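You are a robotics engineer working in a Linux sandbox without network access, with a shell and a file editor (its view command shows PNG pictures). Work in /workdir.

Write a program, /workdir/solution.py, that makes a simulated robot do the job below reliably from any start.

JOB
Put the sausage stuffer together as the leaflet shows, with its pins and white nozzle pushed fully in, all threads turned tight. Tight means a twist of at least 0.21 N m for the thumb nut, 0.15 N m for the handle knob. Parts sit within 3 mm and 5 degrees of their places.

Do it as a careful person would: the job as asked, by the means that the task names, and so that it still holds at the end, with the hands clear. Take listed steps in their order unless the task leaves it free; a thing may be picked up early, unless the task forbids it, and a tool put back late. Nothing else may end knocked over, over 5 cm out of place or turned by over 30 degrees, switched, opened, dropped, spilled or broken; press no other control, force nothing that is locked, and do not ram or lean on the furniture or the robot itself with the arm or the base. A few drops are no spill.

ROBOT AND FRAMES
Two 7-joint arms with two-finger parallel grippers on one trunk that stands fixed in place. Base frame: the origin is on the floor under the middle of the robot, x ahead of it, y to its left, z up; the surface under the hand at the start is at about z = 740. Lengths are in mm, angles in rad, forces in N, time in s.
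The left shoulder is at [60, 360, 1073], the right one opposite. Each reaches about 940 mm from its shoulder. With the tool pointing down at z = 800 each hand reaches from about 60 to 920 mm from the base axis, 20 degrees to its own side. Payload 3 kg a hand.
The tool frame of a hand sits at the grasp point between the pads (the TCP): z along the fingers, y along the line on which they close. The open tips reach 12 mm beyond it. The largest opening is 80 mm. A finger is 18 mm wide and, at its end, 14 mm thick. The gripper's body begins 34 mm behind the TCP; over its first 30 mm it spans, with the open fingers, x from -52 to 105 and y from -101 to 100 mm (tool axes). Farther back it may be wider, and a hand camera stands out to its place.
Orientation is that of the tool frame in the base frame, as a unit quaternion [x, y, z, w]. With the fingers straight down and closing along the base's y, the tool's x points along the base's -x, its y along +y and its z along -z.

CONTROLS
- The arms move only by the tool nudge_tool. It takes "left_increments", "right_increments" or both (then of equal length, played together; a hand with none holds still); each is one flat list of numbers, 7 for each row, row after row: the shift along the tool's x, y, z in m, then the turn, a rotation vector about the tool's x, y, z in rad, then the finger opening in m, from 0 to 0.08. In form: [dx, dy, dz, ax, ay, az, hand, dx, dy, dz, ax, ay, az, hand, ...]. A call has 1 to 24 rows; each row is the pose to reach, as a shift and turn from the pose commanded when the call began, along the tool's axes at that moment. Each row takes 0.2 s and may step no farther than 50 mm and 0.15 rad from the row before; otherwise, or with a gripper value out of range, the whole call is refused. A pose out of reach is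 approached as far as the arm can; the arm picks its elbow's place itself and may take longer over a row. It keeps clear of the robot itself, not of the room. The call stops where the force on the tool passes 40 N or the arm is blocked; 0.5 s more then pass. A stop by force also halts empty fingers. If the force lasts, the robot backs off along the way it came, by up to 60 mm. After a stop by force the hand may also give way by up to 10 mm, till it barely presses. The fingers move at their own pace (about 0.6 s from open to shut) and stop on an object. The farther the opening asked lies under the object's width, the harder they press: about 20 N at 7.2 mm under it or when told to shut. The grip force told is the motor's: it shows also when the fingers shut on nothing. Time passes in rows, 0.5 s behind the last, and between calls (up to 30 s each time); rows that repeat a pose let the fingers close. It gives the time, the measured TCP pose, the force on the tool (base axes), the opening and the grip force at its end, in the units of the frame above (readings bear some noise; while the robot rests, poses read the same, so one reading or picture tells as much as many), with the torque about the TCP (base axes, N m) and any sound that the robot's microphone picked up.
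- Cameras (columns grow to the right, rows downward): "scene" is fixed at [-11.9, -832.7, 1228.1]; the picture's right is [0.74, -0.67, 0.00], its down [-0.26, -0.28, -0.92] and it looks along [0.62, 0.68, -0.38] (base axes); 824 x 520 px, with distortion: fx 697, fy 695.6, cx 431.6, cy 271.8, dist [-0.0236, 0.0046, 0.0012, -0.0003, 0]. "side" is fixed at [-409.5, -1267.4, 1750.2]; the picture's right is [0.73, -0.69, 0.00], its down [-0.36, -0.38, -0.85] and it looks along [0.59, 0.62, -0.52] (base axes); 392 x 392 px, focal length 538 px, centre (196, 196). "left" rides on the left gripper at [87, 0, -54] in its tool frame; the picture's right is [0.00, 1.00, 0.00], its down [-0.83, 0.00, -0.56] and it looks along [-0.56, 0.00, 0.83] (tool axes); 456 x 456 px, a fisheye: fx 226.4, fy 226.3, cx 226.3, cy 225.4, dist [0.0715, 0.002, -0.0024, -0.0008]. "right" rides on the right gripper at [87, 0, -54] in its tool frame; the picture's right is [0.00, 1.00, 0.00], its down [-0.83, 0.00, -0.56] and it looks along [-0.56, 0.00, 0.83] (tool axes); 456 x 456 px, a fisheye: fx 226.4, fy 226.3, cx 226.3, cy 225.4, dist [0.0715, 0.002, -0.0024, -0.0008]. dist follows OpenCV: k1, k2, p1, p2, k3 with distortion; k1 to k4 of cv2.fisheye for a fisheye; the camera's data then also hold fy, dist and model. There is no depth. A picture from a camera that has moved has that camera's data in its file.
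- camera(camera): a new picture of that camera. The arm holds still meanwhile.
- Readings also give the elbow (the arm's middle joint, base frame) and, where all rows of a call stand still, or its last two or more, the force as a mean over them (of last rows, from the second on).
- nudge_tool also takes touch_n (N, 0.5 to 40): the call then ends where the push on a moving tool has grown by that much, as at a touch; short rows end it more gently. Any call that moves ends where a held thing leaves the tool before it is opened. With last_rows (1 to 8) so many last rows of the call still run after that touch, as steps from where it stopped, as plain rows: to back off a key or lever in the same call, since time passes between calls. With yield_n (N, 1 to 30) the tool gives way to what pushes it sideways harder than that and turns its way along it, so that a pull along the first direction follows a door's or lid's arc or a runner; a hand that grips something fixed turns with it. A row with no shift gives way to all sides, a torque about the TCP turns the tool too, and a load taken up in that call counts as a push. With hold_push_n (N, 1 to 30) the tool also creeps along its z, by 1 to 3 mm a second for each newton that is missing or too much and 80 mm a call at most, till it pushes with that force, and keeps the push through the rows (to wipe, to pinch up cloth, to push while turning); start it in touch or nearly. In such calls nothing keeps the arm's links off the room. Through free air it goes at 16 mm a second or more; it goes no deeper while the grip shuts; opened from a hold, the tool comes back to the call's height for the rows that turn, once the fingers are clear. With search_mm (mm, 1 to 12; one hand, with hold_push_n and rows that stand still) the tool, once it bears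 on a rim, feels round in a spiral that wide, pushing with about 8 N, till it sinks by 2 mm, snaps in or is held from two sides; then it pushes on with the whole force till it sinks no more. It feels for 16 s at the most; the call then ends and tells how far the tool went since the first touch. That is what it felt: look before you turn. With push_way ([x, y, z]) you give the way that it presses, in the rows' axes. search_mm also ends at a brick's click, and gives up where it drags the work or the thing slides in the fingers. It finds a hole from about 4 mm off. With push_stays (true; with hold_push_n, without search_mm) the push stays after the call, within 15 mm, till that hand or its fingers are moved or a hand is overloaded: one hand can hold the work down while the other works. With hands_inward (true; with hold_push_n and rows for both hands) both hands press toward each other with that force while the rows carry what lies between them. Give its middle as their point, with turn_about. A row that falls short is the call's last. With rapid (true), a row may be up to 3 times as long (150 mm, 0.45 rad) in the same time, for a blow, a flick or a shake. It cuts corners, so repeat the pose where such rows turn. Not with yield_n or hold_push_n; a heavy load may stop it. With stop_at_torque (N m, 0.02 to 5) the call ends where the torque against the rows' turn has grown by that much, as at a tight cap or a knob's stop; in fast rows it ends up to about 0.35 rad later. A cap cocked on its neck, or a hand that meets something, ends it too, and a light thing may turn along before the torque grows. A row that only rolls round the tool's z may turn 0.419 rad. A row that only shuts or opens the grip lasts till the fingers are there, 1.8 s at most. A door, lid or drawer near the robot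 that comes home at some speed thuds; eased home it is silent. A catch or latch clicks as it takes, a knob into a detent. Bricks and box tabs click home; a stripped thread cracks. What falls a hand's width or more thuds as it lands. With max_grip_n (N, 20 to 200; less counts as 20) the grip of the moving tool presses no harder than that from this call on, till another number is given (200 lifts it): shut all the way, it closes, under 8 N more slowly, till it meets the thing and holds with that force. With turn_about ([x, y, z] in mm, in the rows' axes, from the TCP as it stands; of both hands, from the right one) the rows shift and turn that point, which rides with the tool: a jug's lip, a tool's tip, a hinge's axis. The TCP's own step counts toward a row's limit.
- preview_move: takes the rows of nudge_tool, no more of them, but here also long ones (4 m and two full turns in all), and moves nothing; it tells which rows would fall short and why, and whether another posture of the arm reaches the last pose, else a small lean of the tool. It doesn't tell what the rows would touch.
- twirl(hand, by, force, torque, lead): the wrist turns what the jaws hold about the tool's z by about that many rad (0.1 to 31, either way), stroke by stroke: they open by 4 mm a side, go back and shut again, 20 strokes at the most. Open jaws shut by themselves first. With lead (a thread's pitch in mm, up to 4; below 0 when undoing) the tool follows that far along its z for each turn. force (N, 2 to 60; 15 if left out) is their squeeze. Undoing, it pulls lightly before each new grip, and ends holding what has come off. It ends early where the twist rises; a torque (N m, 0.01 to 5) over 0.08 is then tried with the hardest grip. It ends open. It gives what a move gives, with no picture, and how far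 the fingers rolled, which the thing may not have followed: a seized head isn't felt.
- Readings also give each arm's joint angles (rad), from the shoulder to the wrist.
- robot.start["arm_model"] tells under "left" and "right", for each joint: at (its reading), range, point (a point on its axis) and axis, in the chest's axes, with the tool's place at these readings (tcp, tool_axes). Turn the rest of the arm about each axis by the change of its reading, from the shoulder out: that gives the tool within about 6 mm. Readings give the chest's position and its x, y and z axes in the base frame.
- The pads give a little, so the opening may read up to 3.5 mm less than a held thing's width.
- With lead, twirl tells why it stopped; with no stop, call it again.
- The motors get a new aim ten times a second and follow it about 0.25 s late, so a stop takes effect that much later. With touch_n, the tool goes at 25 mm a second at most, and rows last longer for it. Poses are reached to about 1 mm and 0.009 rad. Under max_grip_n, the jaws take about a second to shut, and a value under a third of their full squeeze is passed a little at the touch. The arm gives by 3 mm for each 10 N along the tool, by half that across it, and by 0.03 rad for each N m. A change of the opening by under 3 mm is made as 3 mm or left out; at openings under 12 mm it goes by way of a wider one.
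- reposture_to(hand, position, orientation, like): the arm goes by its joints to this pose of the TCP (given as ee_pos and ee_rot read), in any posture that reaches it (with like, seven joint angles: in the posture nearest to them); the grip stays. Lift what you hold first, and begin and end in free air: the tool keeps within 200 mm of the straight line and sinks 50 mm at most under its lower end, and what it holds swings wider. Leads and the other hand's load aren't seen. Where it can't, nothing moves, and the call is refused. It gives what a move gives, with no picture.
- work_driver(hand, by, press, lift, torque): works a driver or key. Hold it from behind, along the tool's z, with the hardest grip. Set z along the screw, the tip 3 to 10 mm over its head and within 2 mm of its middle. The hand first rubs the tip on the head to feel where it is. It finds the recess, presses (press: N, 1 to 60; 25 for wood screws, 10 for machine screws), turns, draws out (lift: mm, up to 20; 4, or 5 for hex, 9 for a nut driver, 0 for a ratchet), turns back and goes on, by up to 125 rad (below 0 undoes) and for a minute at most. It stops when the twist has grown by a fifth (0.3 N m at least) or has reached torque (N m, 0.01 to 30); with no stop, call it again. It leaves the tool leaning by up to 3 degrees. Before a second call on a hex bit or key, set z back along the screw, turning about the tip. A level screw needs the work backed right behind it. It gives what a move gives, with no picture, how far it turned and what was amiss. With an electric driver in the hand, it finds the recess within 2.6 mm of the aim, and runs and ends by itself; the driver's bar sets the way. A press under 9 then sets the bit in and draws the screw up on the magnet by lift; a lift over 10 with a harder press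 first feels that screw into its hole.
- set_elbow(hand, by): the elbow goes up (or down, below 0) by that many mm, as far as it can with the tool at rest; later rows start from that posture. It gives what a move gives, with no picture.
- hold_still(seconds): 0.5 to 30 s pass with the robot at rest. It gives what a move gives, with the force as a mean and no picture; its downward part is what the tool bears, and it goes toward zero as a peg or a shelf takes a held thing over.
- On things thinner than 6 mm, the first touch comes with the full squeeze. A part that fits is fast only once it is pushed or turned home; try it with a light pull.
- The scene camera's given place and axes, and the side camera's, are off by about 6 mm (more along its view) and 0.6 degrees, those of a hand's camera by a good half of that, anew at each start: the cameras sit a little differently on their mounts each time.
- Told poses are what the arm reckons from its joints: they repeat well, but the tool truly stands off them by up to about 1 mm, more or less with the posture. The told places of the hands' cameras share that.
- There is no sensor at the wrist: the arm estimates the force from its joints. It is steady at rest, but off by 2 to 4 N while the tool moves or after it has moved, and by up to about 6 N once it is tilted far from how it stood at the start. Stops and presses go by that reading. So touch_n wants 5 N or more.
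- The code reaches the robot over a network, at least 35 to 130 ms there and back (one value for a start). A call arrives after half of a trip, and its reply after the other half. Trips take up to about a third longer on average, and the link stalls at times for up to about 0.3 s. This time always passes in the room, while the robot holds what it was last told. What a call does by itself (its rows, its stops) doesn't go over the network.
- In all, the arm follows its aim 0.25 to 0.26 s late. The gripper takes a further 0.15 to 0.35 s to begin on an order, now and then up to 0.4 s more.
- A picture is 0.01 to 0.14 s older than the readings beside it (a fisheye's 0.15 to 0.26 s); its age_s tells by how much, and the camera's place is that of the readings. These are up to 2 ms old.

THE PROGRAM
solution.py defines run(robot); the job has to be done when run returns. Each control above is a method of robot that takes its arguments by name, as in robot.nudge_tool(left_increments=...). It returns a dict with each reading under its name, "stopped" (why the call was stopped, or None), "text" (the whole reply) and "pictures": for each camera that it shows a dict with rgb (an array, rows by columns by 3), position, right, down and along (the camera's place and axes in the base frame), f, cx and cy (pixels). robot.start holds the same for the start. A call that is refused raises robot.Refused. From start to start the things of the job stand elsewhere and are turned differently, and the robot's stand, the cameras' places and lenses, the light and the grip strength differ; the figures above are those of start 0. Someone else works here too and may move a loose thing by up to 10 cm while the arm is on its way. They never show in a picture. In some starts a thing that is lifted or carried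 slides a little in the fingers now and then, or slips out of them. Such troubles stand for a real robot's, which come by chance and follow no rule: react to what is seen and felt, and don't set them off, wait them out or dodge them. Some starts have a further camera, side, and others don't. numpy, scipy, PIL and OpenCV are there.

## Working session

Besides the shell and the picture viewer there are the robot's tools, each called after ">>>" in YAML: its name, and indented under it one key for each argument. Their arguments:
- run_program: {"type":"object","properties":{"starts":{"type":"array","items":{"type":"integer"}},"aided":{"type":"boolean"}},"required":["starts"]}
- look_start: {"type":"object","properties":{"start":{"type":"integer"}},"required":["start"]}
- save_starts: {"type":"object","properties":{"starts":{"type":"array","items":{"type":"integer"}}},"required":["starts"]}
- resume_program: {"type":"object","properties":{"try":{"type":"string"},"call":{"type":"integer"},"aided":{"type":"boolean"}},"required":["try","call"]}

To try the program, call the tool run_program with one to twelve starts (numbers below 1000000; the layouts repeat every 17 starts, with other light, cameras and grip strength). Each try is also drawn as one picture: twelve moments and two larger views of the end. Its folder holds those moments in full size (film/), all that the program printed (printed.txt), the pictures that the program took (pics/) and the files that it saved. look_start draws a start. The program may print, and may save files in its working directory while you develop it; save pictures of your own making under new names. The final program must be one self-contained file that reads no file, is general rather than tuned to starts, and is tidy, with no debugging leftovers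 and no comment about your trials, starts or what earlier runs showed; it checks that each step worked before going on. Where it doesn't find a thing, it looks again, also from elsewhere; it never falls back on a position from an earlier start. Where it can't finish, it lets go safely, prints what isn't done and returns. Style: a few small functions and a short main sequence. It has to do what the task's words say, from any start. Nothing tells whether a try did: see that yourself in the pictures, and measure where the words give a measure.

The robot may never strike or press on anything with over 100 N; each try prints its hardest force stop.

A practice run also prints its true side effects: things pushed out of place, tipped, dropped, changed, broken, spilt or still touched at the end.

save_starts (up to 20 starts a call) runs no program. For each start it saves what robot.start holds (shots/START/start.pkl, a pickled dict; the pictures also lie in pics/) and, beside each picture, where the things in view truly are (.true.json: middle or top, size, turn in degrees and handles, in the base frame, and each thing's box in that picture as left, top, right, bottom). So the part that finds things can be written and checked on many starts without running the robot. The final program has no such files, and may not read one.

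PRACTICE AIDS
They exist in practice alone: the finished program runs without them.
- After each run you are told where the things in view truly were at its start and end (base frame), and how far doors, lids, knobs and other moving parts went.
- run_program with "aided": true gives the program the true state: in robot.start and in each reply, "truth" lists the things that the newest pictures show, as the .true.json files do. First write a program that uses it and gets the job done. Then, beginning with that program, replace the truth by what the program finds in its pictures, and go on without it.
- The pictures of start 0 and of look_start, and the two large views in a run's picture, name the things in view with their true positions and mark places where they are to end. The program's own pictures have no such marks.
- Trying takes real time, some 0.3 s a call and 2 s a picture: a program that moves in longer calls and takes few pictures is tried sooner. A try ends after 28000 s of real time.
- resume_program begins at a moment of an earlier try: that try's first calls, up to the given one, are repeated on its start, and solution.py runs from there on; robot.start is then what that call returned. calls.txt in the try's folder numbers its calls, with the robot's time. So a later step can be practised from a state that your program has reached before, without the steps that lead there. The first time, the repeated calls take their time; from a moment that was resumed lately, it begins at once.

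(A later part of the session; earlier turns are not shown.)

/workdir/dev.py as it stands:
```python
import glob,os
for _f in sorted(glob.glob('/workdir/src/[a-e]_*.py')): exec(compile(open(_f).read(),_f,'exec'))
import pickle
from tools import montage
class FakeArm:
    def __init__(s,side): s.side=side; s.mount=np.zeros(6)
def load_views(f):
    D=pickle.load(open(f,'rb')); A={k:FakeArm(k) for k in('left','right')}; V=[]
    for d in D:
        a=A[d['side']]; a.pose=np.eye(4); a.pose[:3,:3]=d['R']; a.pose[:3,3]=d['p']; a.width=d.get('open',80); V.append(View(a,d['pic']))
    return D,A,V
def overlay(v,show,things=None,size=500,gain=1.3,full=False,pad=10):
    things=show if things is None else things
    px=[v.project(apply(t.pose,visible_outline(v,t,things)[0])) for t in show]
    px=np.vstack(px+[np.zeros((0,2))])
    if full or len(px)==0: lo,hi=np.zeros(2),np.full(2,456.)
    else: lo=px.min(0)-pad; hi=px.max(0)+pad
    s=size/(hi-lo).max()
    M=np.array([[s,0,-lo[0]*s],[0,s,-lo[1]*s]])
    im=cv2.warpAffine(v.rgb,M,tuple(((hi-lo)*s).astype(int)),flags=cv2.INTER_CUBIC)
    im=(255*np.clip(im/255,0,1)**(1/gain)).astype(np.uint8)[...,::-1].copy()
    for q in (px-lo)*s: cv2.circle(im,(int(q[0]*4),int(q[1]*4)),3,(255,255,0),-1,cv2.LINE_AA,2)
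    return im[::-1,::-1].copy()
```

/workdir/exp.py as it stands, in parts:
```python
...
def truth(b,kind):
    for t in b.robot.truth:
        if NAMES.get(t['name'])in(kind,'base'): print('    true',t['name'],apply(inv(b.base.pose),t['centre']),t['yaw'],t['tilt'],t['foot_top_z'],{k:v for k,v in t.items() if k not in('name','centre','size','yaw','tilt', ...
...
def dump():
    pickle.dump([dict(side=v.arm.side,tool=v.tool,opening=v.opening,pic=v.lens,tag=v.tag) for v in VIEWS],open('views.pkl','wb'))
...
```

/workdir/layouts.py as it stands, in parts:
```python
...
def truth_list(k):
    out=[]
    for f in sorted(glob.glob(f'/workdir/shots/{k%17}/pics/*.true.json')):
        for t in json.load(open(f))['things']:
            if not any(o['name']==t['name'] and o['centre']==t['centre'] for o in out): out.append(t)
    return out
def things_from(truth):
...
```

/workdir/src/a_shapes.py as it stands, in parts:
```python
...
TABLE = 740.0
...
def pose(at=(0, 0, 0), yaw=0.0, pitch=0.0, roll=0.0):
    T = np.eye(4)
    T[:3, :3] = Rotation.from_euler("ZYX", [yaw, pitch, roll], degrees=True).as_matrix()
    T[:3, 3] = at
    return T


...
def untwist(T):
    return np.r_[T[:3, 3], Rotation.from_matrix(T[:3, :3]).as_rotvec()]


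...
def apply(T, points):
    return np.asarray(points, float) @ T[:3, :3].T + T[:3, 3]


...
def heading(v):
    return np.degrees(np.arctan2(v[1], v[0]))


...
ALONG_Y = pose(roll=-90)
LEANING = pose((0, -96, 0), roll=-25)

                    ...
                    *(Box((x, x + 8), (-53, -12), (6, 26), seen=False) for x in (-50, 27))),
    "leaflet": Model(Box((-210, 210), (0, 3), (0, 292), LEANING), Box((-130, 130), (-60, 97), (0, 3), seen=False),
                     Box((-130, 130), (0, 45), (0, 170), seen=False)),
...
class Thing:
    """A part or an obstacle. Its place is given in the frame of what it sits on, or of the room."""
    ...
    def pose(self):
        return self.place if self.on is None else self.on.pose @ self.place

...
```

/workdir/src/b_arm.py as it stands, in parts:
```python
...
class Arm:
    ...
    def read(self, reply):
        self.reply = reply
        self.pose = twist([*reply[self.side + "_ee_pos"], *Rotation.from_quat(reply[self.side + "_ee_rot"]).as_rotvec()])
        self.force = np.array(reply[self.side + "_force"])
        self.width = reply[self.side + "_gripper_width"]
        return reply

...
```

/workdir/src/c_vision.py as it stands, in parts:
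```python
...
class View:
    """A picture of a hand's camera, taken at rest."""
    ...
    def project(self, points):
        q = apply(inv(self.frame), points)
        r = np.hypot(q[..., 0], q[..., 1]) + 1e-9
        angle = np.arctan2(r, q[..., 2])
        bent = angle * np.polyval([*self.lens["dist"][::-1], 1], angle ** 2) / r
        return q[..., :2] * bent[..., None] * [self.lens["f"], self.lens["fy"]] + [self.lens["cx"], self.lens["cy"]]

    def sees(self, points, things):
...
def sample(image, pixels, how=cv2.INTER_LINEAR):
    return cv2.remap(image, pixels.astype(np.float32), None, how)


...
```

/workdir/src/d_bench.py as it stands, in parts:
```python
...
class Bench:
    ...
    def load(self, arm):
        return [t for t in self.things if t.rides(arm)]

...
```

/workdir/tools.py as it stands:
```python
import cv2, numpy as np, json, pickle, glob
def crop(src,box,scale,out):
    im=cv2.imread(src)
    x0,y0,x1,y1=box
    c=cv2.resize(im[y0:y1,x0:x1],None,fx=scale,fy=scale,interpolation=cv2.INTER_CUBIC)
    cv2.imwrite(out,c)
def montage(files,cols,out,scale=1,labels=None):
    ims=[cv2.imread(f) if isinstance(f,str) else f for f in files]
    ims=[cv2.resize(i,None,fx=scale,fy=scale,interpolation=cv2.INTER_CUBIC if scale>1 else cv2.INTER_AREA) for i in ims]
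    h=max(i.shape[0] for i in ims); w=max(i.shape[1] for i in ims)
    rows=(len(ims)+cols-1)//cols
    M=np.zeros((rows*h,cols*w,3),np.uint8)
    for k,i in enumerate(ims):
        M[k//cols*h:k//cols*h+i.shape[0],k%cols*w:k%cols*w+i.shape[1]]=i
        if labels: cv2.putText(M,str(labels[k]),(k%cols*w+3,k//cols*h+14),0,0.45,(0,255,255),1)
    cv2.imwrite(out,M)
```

View /workdir/v/s17.png

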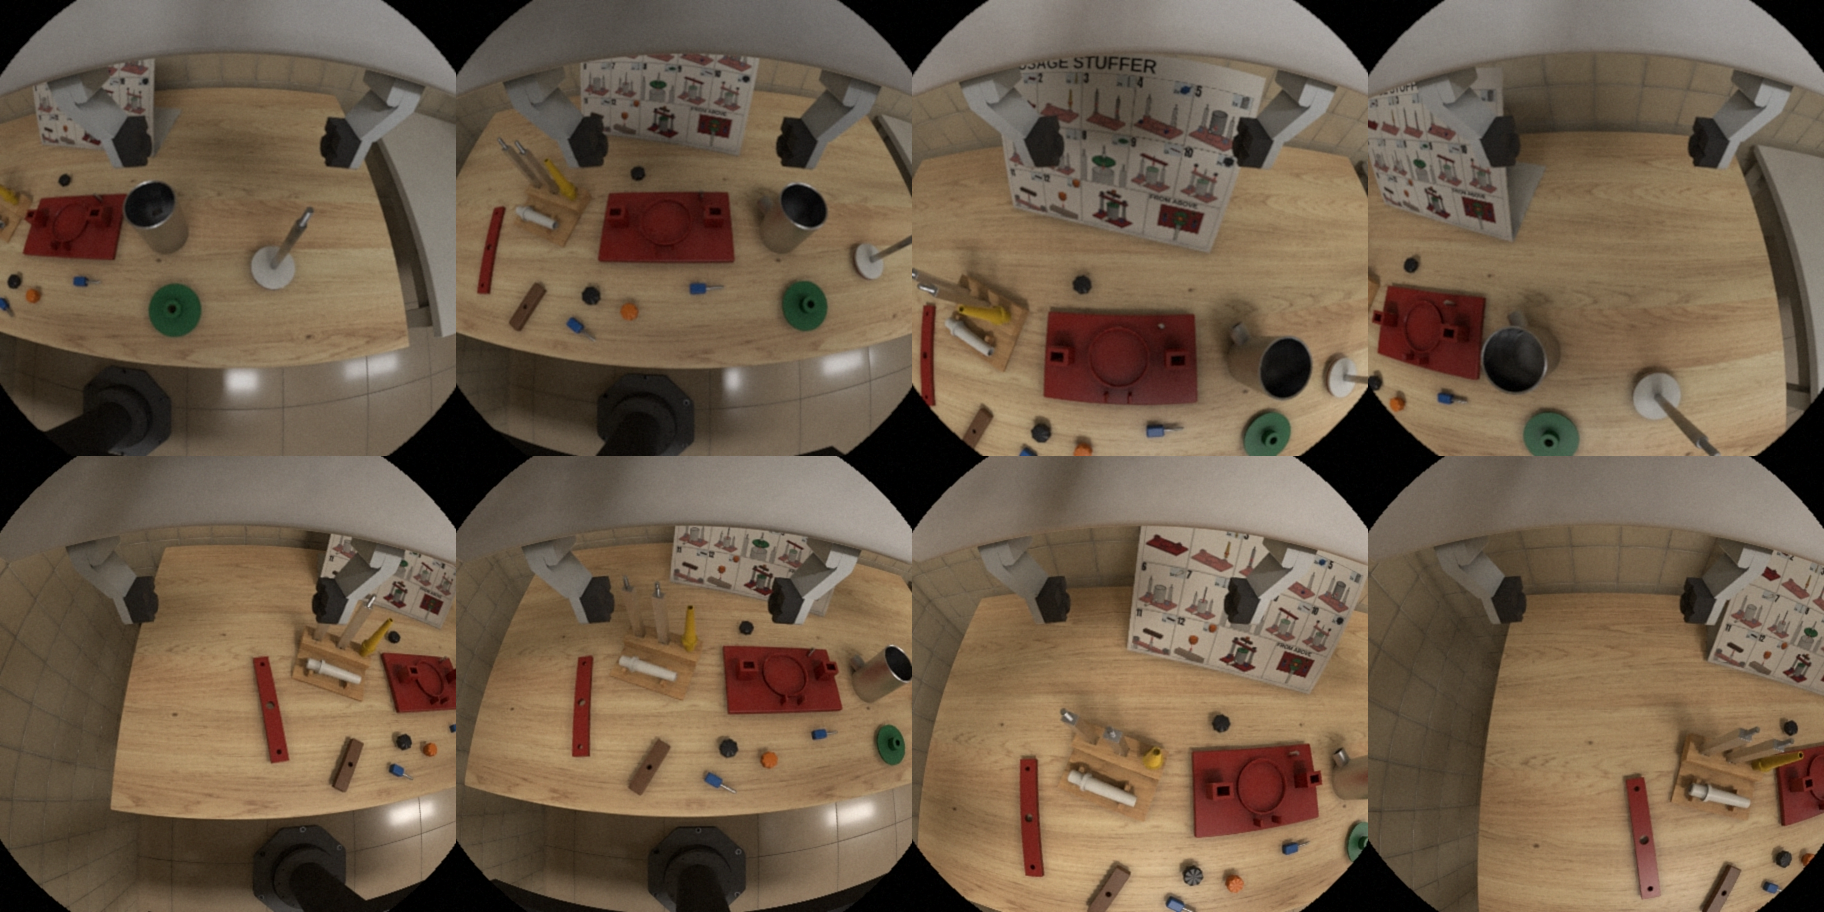

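View /workdir/v/s19.png

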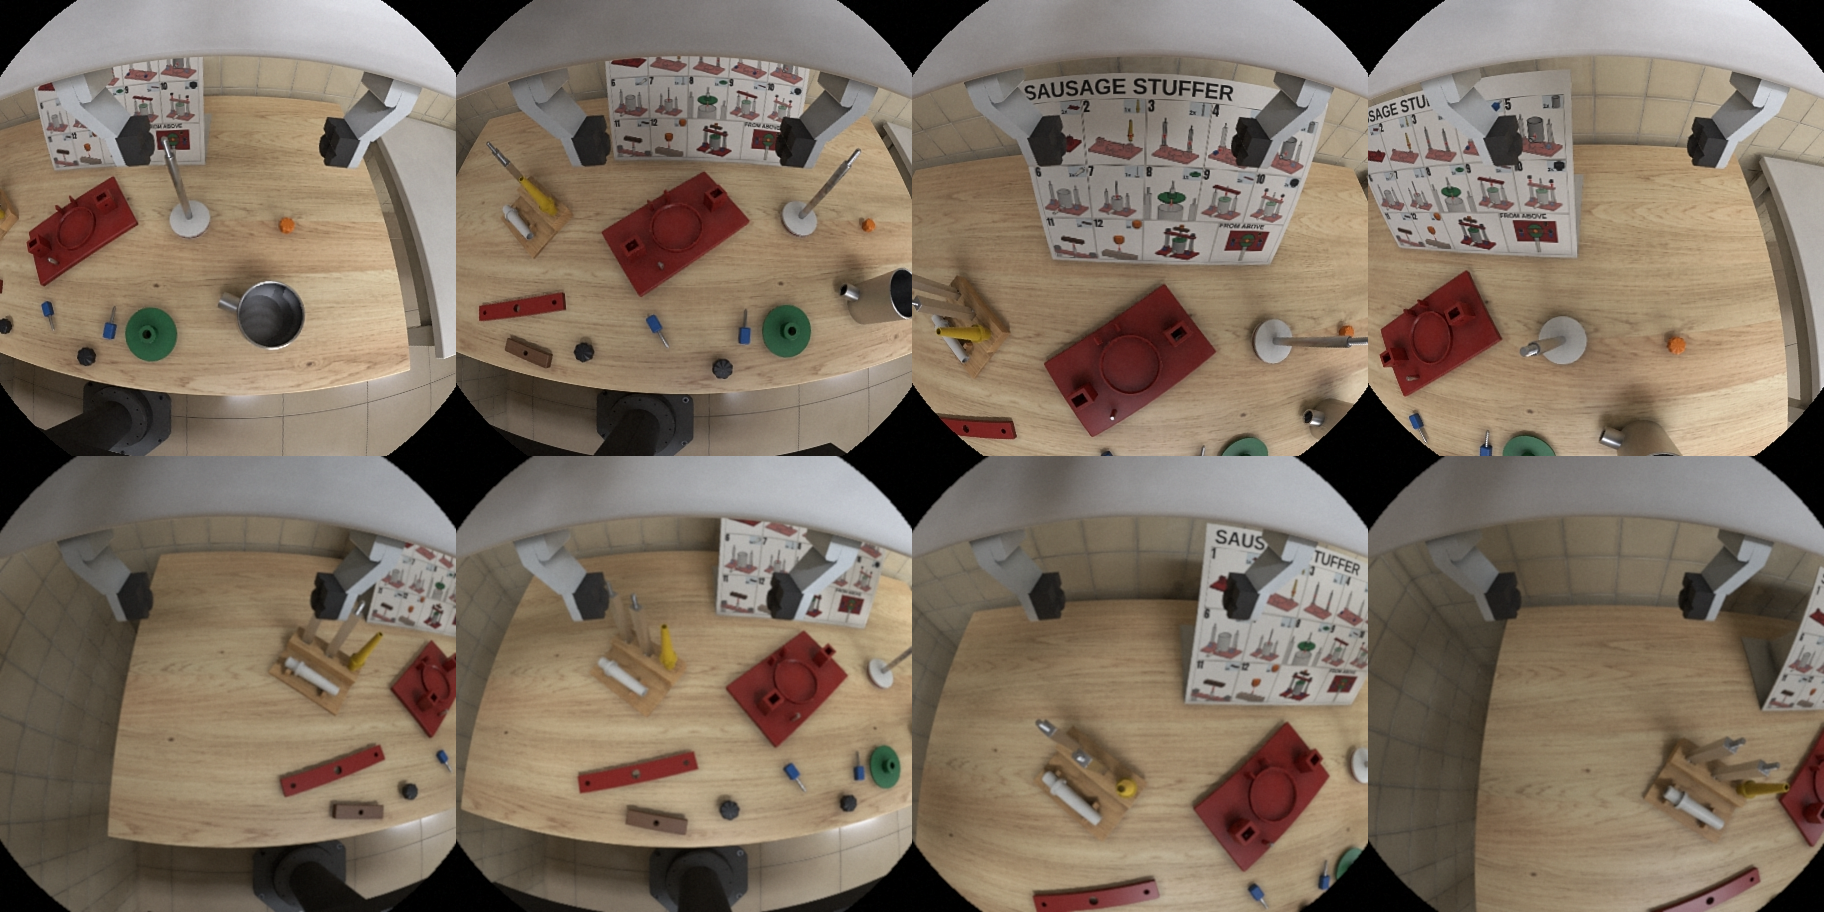

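```bash
cd /workdir; cat >> dev.py <<'E'
exec(open('/workdir/layouts.py').read())
np.set_printoptions(precision=2,suppress=True,linewidth=200)
def load_run(k,run='037'):
    D=pickle.load(open(f'/workdir/runs/{run}_start{k}/views.pkl','rb')); A={s:FakeArm(s) for s in('left','right')}; V=[]
    for d in D:
        a=A[d['side']]; a.pose=d['tool']; a.width=d['opening']; V.append(View(a,d['pic'])); V[-1].tag=d['tag']
    return A,V,things_from(truth_list(k))
def xyz(T): return np.r_[T[:3,3],np.degrees(untwist(T)[3:])]
E
cat > t1.py <<'E'
exec(open('dev.py').read())
import time
S={}
ims=[]
for k in range(17,26):
    A,V,T=load_run(k); W=[v for v in V if v.tag=='survey']
    lf=[t for t in pickle.load(open(f'runs/037_start{k}/truth.pkl','rb'))['truth'] if t['name']=='leaflet']
    if not any(t.kind=='leaflet' for t in T): T+=things_from(lf)
    t0=time.time()
    fit(W,{t:(.01,.01,0,0,0,.01) for t in T if t.kind in('base','bar','cover','handle','plunger')},T,(6,4,2,1.5),list(A.values()))
    print(k,[np.r_[a.mount[:3],np.degrees(a.mount[3:])] for a in A.values()],round(time.time()-t0,1))
    pickle.dump(({s:a.mount for s,a in A.items()},[(t.kind,t.pose) for t in T]),open(f'v/m{k}.pkl','wb'))
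    ims.append(overlay(W[2],T,size=600,full=True))
montage(ims[:6],3,'v/a.png')
E
python t1.py
```

```text
17 [array([ 4.28,  0.17, -6.48,  0.06,  0.19, -0.2 ]), array([ 3.05,  2.25,  6.21, -0.23,  0.18, -0.07])] 0.7
18 [array([ 1.93,  5.83, -7.43,  0.  , -0.07, -0.23]), array([ 3.76, -1.28, -0.02,  0.05,  0.31, -0.06])] 0.7
19 [array([ 1.5 , -1.22, -3.27, -0.11,  0.01,  0.05]), array([ 4.78,  2.01,  4.27, -0.03,  0.02, -0.16])] 0.7
20 [array([-0.47, -1.99, -5.39, -0.09, -0.41,  0.19]), array([-0.78, -4.11,  0.56, -0.25, -0.38, -0.04])] 0.8
21 [array([ 1.46,  4.87, -3.72,  0.2 , -0.01,  0.2 ]), array([ 0.31,  0.67,  1.4 , -0.03, -0.24, -0.07])] 0.7
22 [array([ 2.16,  1.9 ,  5.39, -0.09, -0.  ,  0.04]), array([ 1.25,  3.1 , -5.52, -0.07,  0.09,  0.44])] 0.8
23 [array([ 2.79,  2.45,  0.31,  0.03, -0.21,  0.2 ]), array([ 1.33, -0.41,  2.49, -0.32, -0.21,  0.11])] 0.7
24 [array([ 1.75,  1.91, -4.35,  0.09,  0.01, -0.06]), array([-2.06, -4.35,  2.83, -0.06,  0.05,  0.02])] 0.7
25 [array([ 5.52, -3.66, -9.85, -0.38,  0.19, -0.29]), array([ 2.88,  2.73, -8.42,  0.05, -0.06,  0.01])] 0.7
```

View /workdir/v/a.png

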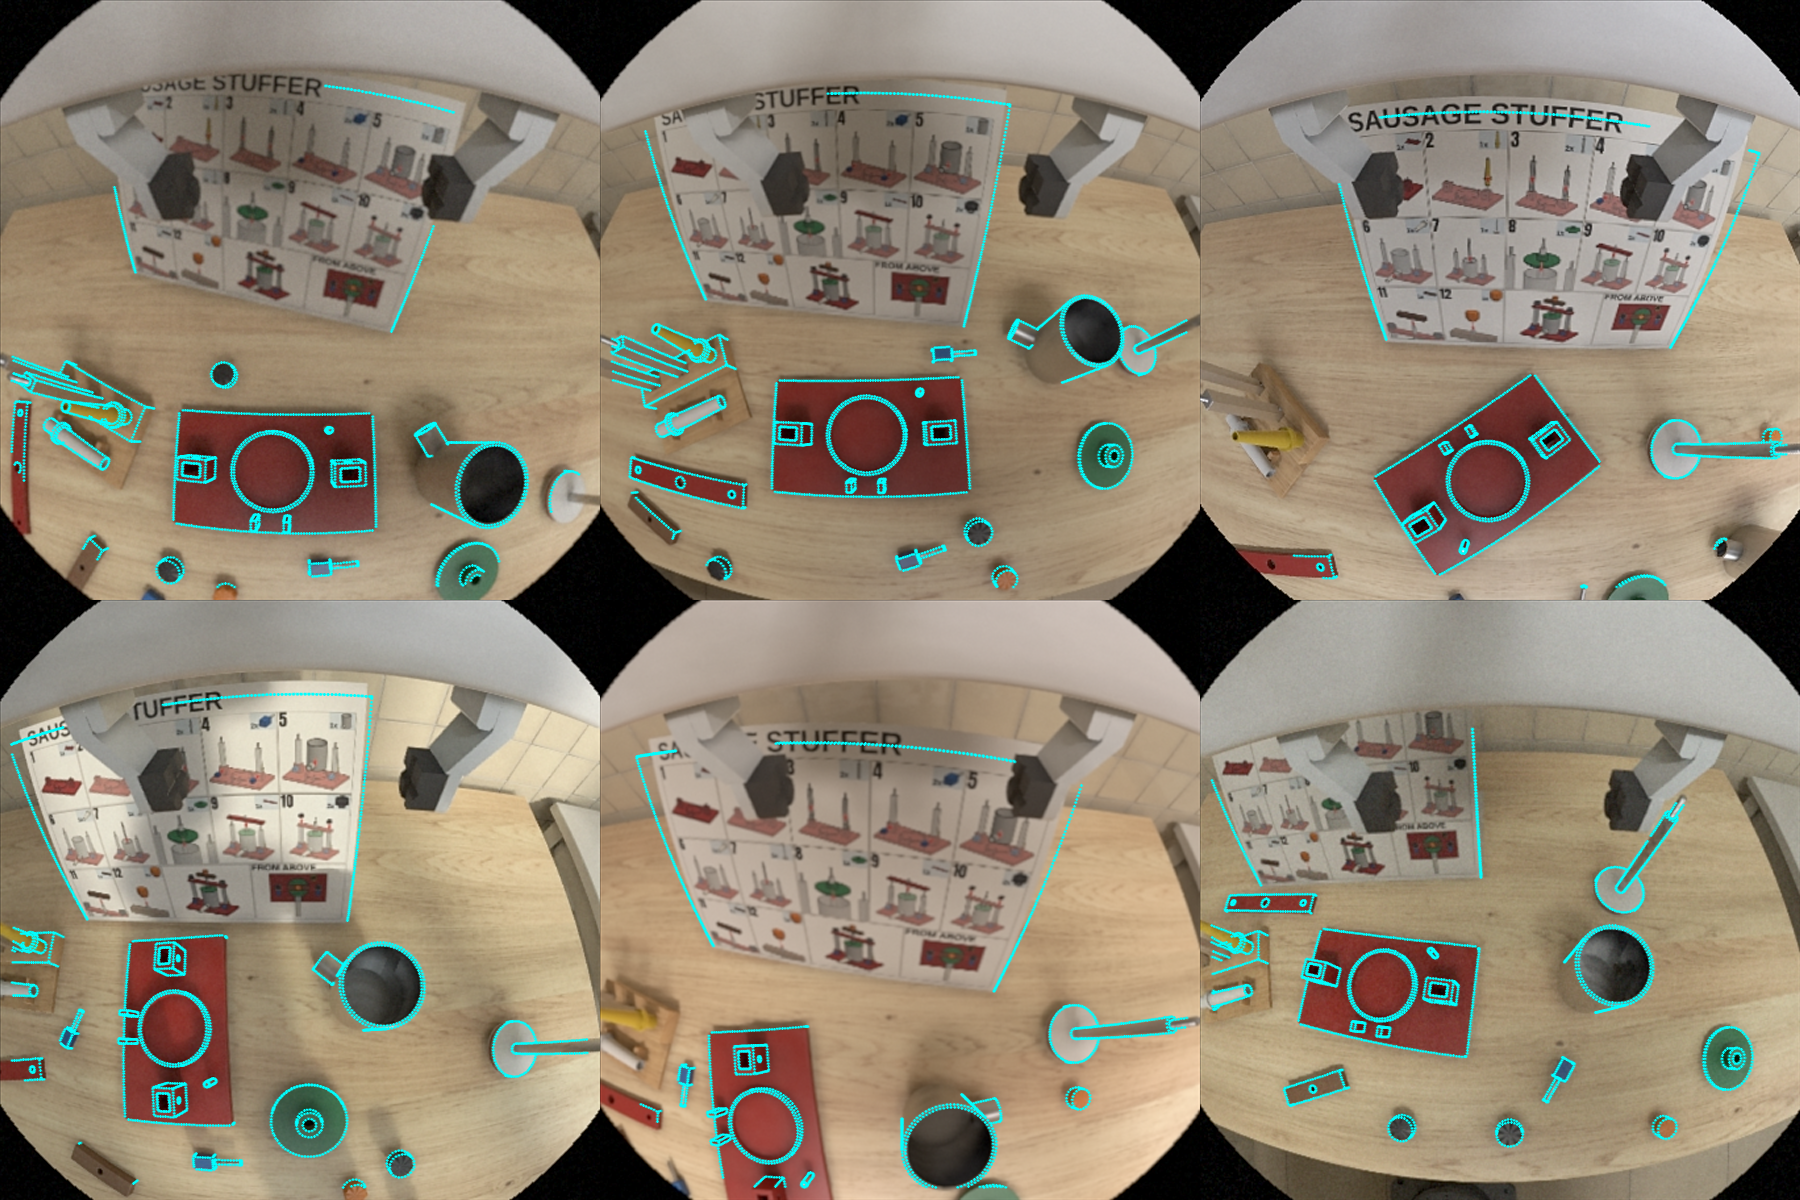

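```bash
cd /workdir; sed -i 's/LEANING = pose((0, -96, 0), roll=-25)/LEANING = pose((0, -96, 0), roll=-28)/; s/Box((-210, 210), (0, 3), (0, 292), LEANING)/Box((-210, 210), (0, 2), (3, 300), LEANING)/' src/a_shapes.py
cat >> dev.py <<'E'
def load_cal(k):
    A,V,T=load_run(k); m,TT=pickle.load(open(f'/workdir/v/m{k}.pkl','rb'))
    for s in A: A[s].mount=m[s]
    return A,V,[Thing(*t) for t in TT]
E
cat > t1.py <<'E'
exec(open('dev.py').read())
S=collections.defaultdict(list); ims=[]
def tint(rgb):
    L=np.log(rgb+6); return np.stack([L[...,0]-L[...,1],L[...,1]-L[...,2],L.mean(-1)],-1)
PT={'base':[(0,0,16),(60,-50,16),(-60,50,16),(-100,-60,16),(100,55,16)],'bar':[(-50,0,12),(50,0,12)],'cover':[(30,0,12),(-30,0,12),(0,30,12),(0,-30,12)],'pin':[(0,-17,0)],'nut':[(0,0,16)],'knob':[(0,0,16)],'handle':[(-25,0,10),(25,0,10)],
 'plunger':[(25,0,20),(-25,0,20),(0,25,20),(0,-25,20)],'barrel':[(0,0,115),(20,0,115),(-20,0,115),(0,20,115),(0,-20,115)],'yellow nozzle':[(0,0,50),(0,0,80)],'white nozzle':[(0,-50,0),(0,-80,0)],'column':[(0,0,100)],'holder':[(0,0,6),(30,38,30)],
 'leaflet':apply(LEANING,[(x,0,z) for x in(-150,-50,30,100,190) for z in (10,50,110)])}
for k in range(17,26):
    A,V,T=load_cal(k); W=[v for v in V if v.tag=='survey']
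    ims.append(overlay(W[2],T,size=400,full=True))
    for v in W:
        g=np.stack(np.meshgrid(np.arange(400,900,20),np.arange(-500,400,20),[TABLE]),-1).reshape(-1,3)
        g=g[v.sees(g,[])]; f=tint(cv2.GaussianBlur(v.rgb,(0,0),0.7)); tb=sample(f,v.project(g)[None])[0]; ref=np.median(tb,0)
        S['ref'].append(ref); S['body'].append(np.median(f[420:450,150:300].reshape(-1,3),0)-ref)
        g=g[v.sees(g,T)]; S['table']+=list(sample(f,v.project(g)[None])[0]-ref)
        for t in T:
            p=apply(t.pose,PT[t.kind]); p=p[v.sees(p,[o for o in T if o is not t and o.kind!='holder'])]
            if len(p): S[t.kind]+=list(sample(f,v.project(p)[None])[0]-ref)
for k,s in S.items(): print('%-14s'%k,len(s),*np.percentile(s,[2,15,50,85,98],0).T)
pickle.dump(dict(S),open('v/col.pkl','wb'))
im=np.full((700,1400,3),255,np.uint8)
C={'base':(0,0,200),'bar':(0,0,200),'cover':(0,150,0),'pin':(255,0,0),'nut':(0,0,0),'knob':(0,140,255),'handle':(40,80,140),'plunger':(200,200,0),'barrel':(120,120,120),'yellow nozzle':(0,210,210),'white nozzle':(200,0,200),'leaflet':(255,180,180),'table':(150,255,150)}
for k in ['table']+list(C)[:-1]:
    for a,b,c in S[k][::(10 if k=='table' else 1)]:
        cv2.circle(im,(int(350+a*280),int(450-b*280)),2,C[k],-1); cv2.circle(im,(int(1050+a*280),int(200-c*230)),2,C[k],-1)
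cv2.imwrite('v/b.png',im)
montage(ims[:4],4,'v/a.png')
E
python t1.py
```

```text
ref            72 [0.02 0.12 0.15 0.2  0.22] [0.21 0.23 0.28 0.31 0.32] [4.57 4.69 4.81 4.92 4.97]
body           72 [-0.15 -0.15 -0.13 -0.12 -0.11] [-0.25 -0.24 -0.23 -0.2  -0.18] [-0.12 -0.02  0.13  0.31  0.44]
table          41177 [-0.06 -0.03 -0.01  0.02  0.09] [-0.1  -0.02  0.01  0.03  0.08] [-0.53 -0.14  0.05  0.17  0.28]
base           326 [0.49 0.73 0.82 0.91 0.97] [-0.21 -0.16 -0.13 -0.1  -0.08] [-0.97 -0.88 -0.79 -0.68 -0.47]
pin            99 [-0.79 -0.73 -0.64 -0.5  -0.33] [-0.78 -0.75 -0.72 -0.64 -0.53] [-0.78 -0.62 -0.53 -0.39 -0.11]
barrel         208 [-0.22 -0.18 -0.16 -0.13 -0.06] [-0.32 -0.29 -0.26 -0.22 -0.13] [-2.16 -1.6  -1.26 -0.85 -0.39]
plunger        185 [-0.16 -0.15 -0.14 -0.11 -0.06] [-0.23 -0.22 -0.2  -0.17 -0.11] [-0.26  0.02  0.21  0.34  0.43]
cover          166 [-0.87 -0.82 -0.76 -0.65 -0.5 ] [-0.03  0.07  0.14  0.17  0.19] [-0.9  -0.79 -0.69 -0.55 -0.4 ]
nut            94 [-0.18 -0.17 -0.14 -0.12 -0.09] [-0.27 -0.27 -0.25 -0.22 -0.19] [-1.3  -1.2  -1.07 -0.82 -0.38]
knob           40 [0.29 0.38 0.42 0.44 0.46] [0.1  0.33 0.52 0.64 0.72] [-0.64 -0.47 -0.35 -0.27 -0.08]
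leaflet        797 [-0.13 -0.11 -0.1   0.06  0.23] [-0.21 -0.2  -0.18 -0.16 -0.04] [-1.03 -0.3   0.02  0.2   0.33]
bar            96 [0.23 0.62 0.87 0.93 1.  ] [-0.26 -0.21 -0.12 -0.09 -0.04] [-1.04 -0.87 -0.79 -0.48 -0.09]
handle         85 [-0.02  0.06  0.14  0.17  0.18] [-0.17 -0.11  0.02  0.06  0.08] [-0.65 -0.59 -0.52 -0.32 -0.09]
holder         71 [-0.05  0.06  0.08  0.1   0.11] [-0.11  0.08  0.12  0.15  0.33] [-0.74 -0.42 -0.23 -0.16 -0.07]
column         66 [-0.03 -0.01  0.01  0.03  0.06] [-0.09 -0.07 -0.02  0.04  0.09] [-0.39 -0.31 -0.2  -0.12 -0.07]
yellow nozzle  70 [0.04 0.05 0.08 0.11 0.13] [0.66 0.87 0.94 0.96 1.01] [-0.89 -0.63 -0.35 -0.24 -0.17]
white nozzle   84 [-0.16 -0.15 -0.14 -0.13 -0.09] [-0.23 -0.22 -0.21 -0.19 -0.15] [-0.05  0.22  0.33  0.4   0.44]
```

View /workdir/v/b.png

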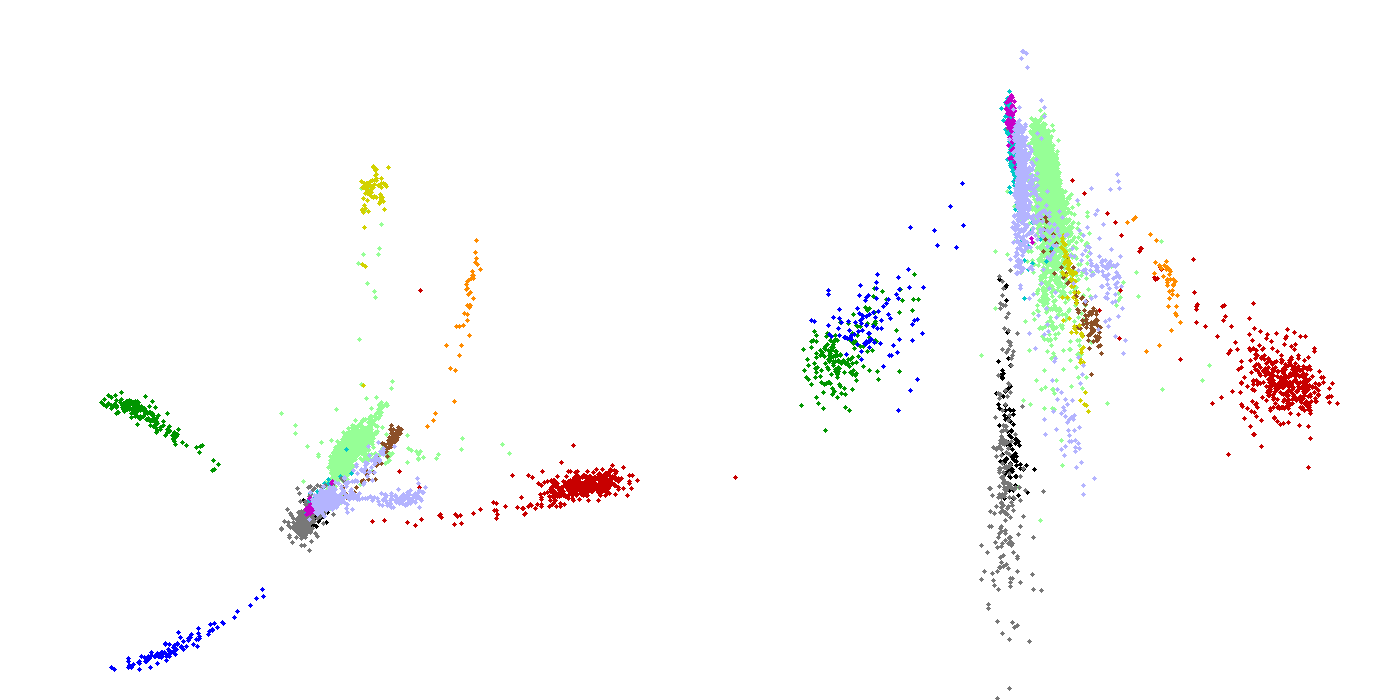

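```bash
cd /workdir; cat feas.py; python - <<'E'
exec(open('dev.py').read())
for k in range(17):
    T=things_from(truth_list(k)); print(k,[(t.kind,t.pose[:2,3].round(),round(heading(t.pose[:,0]))) for t in T if t.kind in('base','leaflet','holder')],len(T))
E
```

```text
exec(open('/workdir/dev.py').read()); exec(open('/workdir/layouts.py').read())
import time,sys
class FR: pass
def bench_for(k):
    r=FR(); r.start=pickle.load(open(f'/workdir/shots/{k}/start.pkl','rb'))
    b=Bench(r); b.things=things_from(truth_list(k)); return b
if __name__=='__main__':
  for k in map(int,sys.argv[1:]):
    b=bench_for(k); t0=time.time()
    print('start',k,'base',b.base.pose[:2,3].round(),round(heading(b.base.pose[:,0])))
    for seat in SEATS:
        c=[t for t in b.all(seat.kind) if t.on is not b.base]
        if not c: print('  missing',seat.kind); continue
        part=c[0]; s='  %-14s'%seat.kind
        for arm in b.arms:
            G=GRIPS[seat.kind]
            pk=np.array([easiest(b,arm,seat.kind,g,part.pose,UP*50,[part])[0] for g in G])
            pl=np.array([easiest(b,arm,seat.kind,g,b.base.pose@seat.place,b.base.pose[:3,:3]@seat.way*(seat.stroke+10),[part])[0] for g in G])
            tot=pk+pl+[g.cost for g in G]
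            s+=' | %s pick %5.1f place %5.1f both %5.1f g%-2d'%(arm.side[0],pk.min(),pl.min(),tot.min(),tot.argmin())
        print(s)
        part.put(b.base.pose@seat.place,b.base)
    print(time.time()-t0)
0 [('base', array([ 640., -150.]), -90), ('holder', array([676., 113.]), -109)] 16
1 [('base', array([ 676., -140.]), -88), ('holder', array([707., 125.]), -62)] 16
2 [('base', array([ 623., -170.]), 125), ('leaflet', array([ 892., -233.]), -92)] 12
3 [('base', array([679., -27.]), -175), ('holder', array([733., 279.]), -86)] 16
4 [('base', array([553., -18.]), -171), ('leaflet', array([ 857., -119.]), -98)] 12
5 [('base', array([743., -25.]), -96), ('holder', array([731., 266.]), -73)] 16
6 [('base', array([713., -75.]), -86), ('holder', array([788., 185.]), -93)] 16
7 [('base', array([736., -75.]), 106), ('holder', array([738., 212.]), -102)] 16
8 [('base', array([ 779., -161.]), -88), ('holder', array([704., 186.]), -92)] 16
9 [('base', array([ 784., -135.]), -78), ('holder', array([763., 129.]), -91)] 16
10 [('base', array([661., -29.]), 56), ('holder', array([726., 261.]), -78)] 16
11 [('base', array([747., -61.]), -82)] 11
12 [('base', array([ 705., -156.]), -90), ('holder', array([680.,  83.]), -83)] 16
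13 [('base', array([ 687., -142.]), -89), ('holder', array([704., 149.]), -113)] 16
14 [('base', array([ 771., -203.]), 5), ('holder', array([794., 161.]), -52)] 16
15 [('base', array([717., -55.]), -105), ('holder', array([728., 229.]), -95)] 16
16 [('base', array([645., -36.]), -91), ('holder', array([579., 198.]), -95)] 16
```

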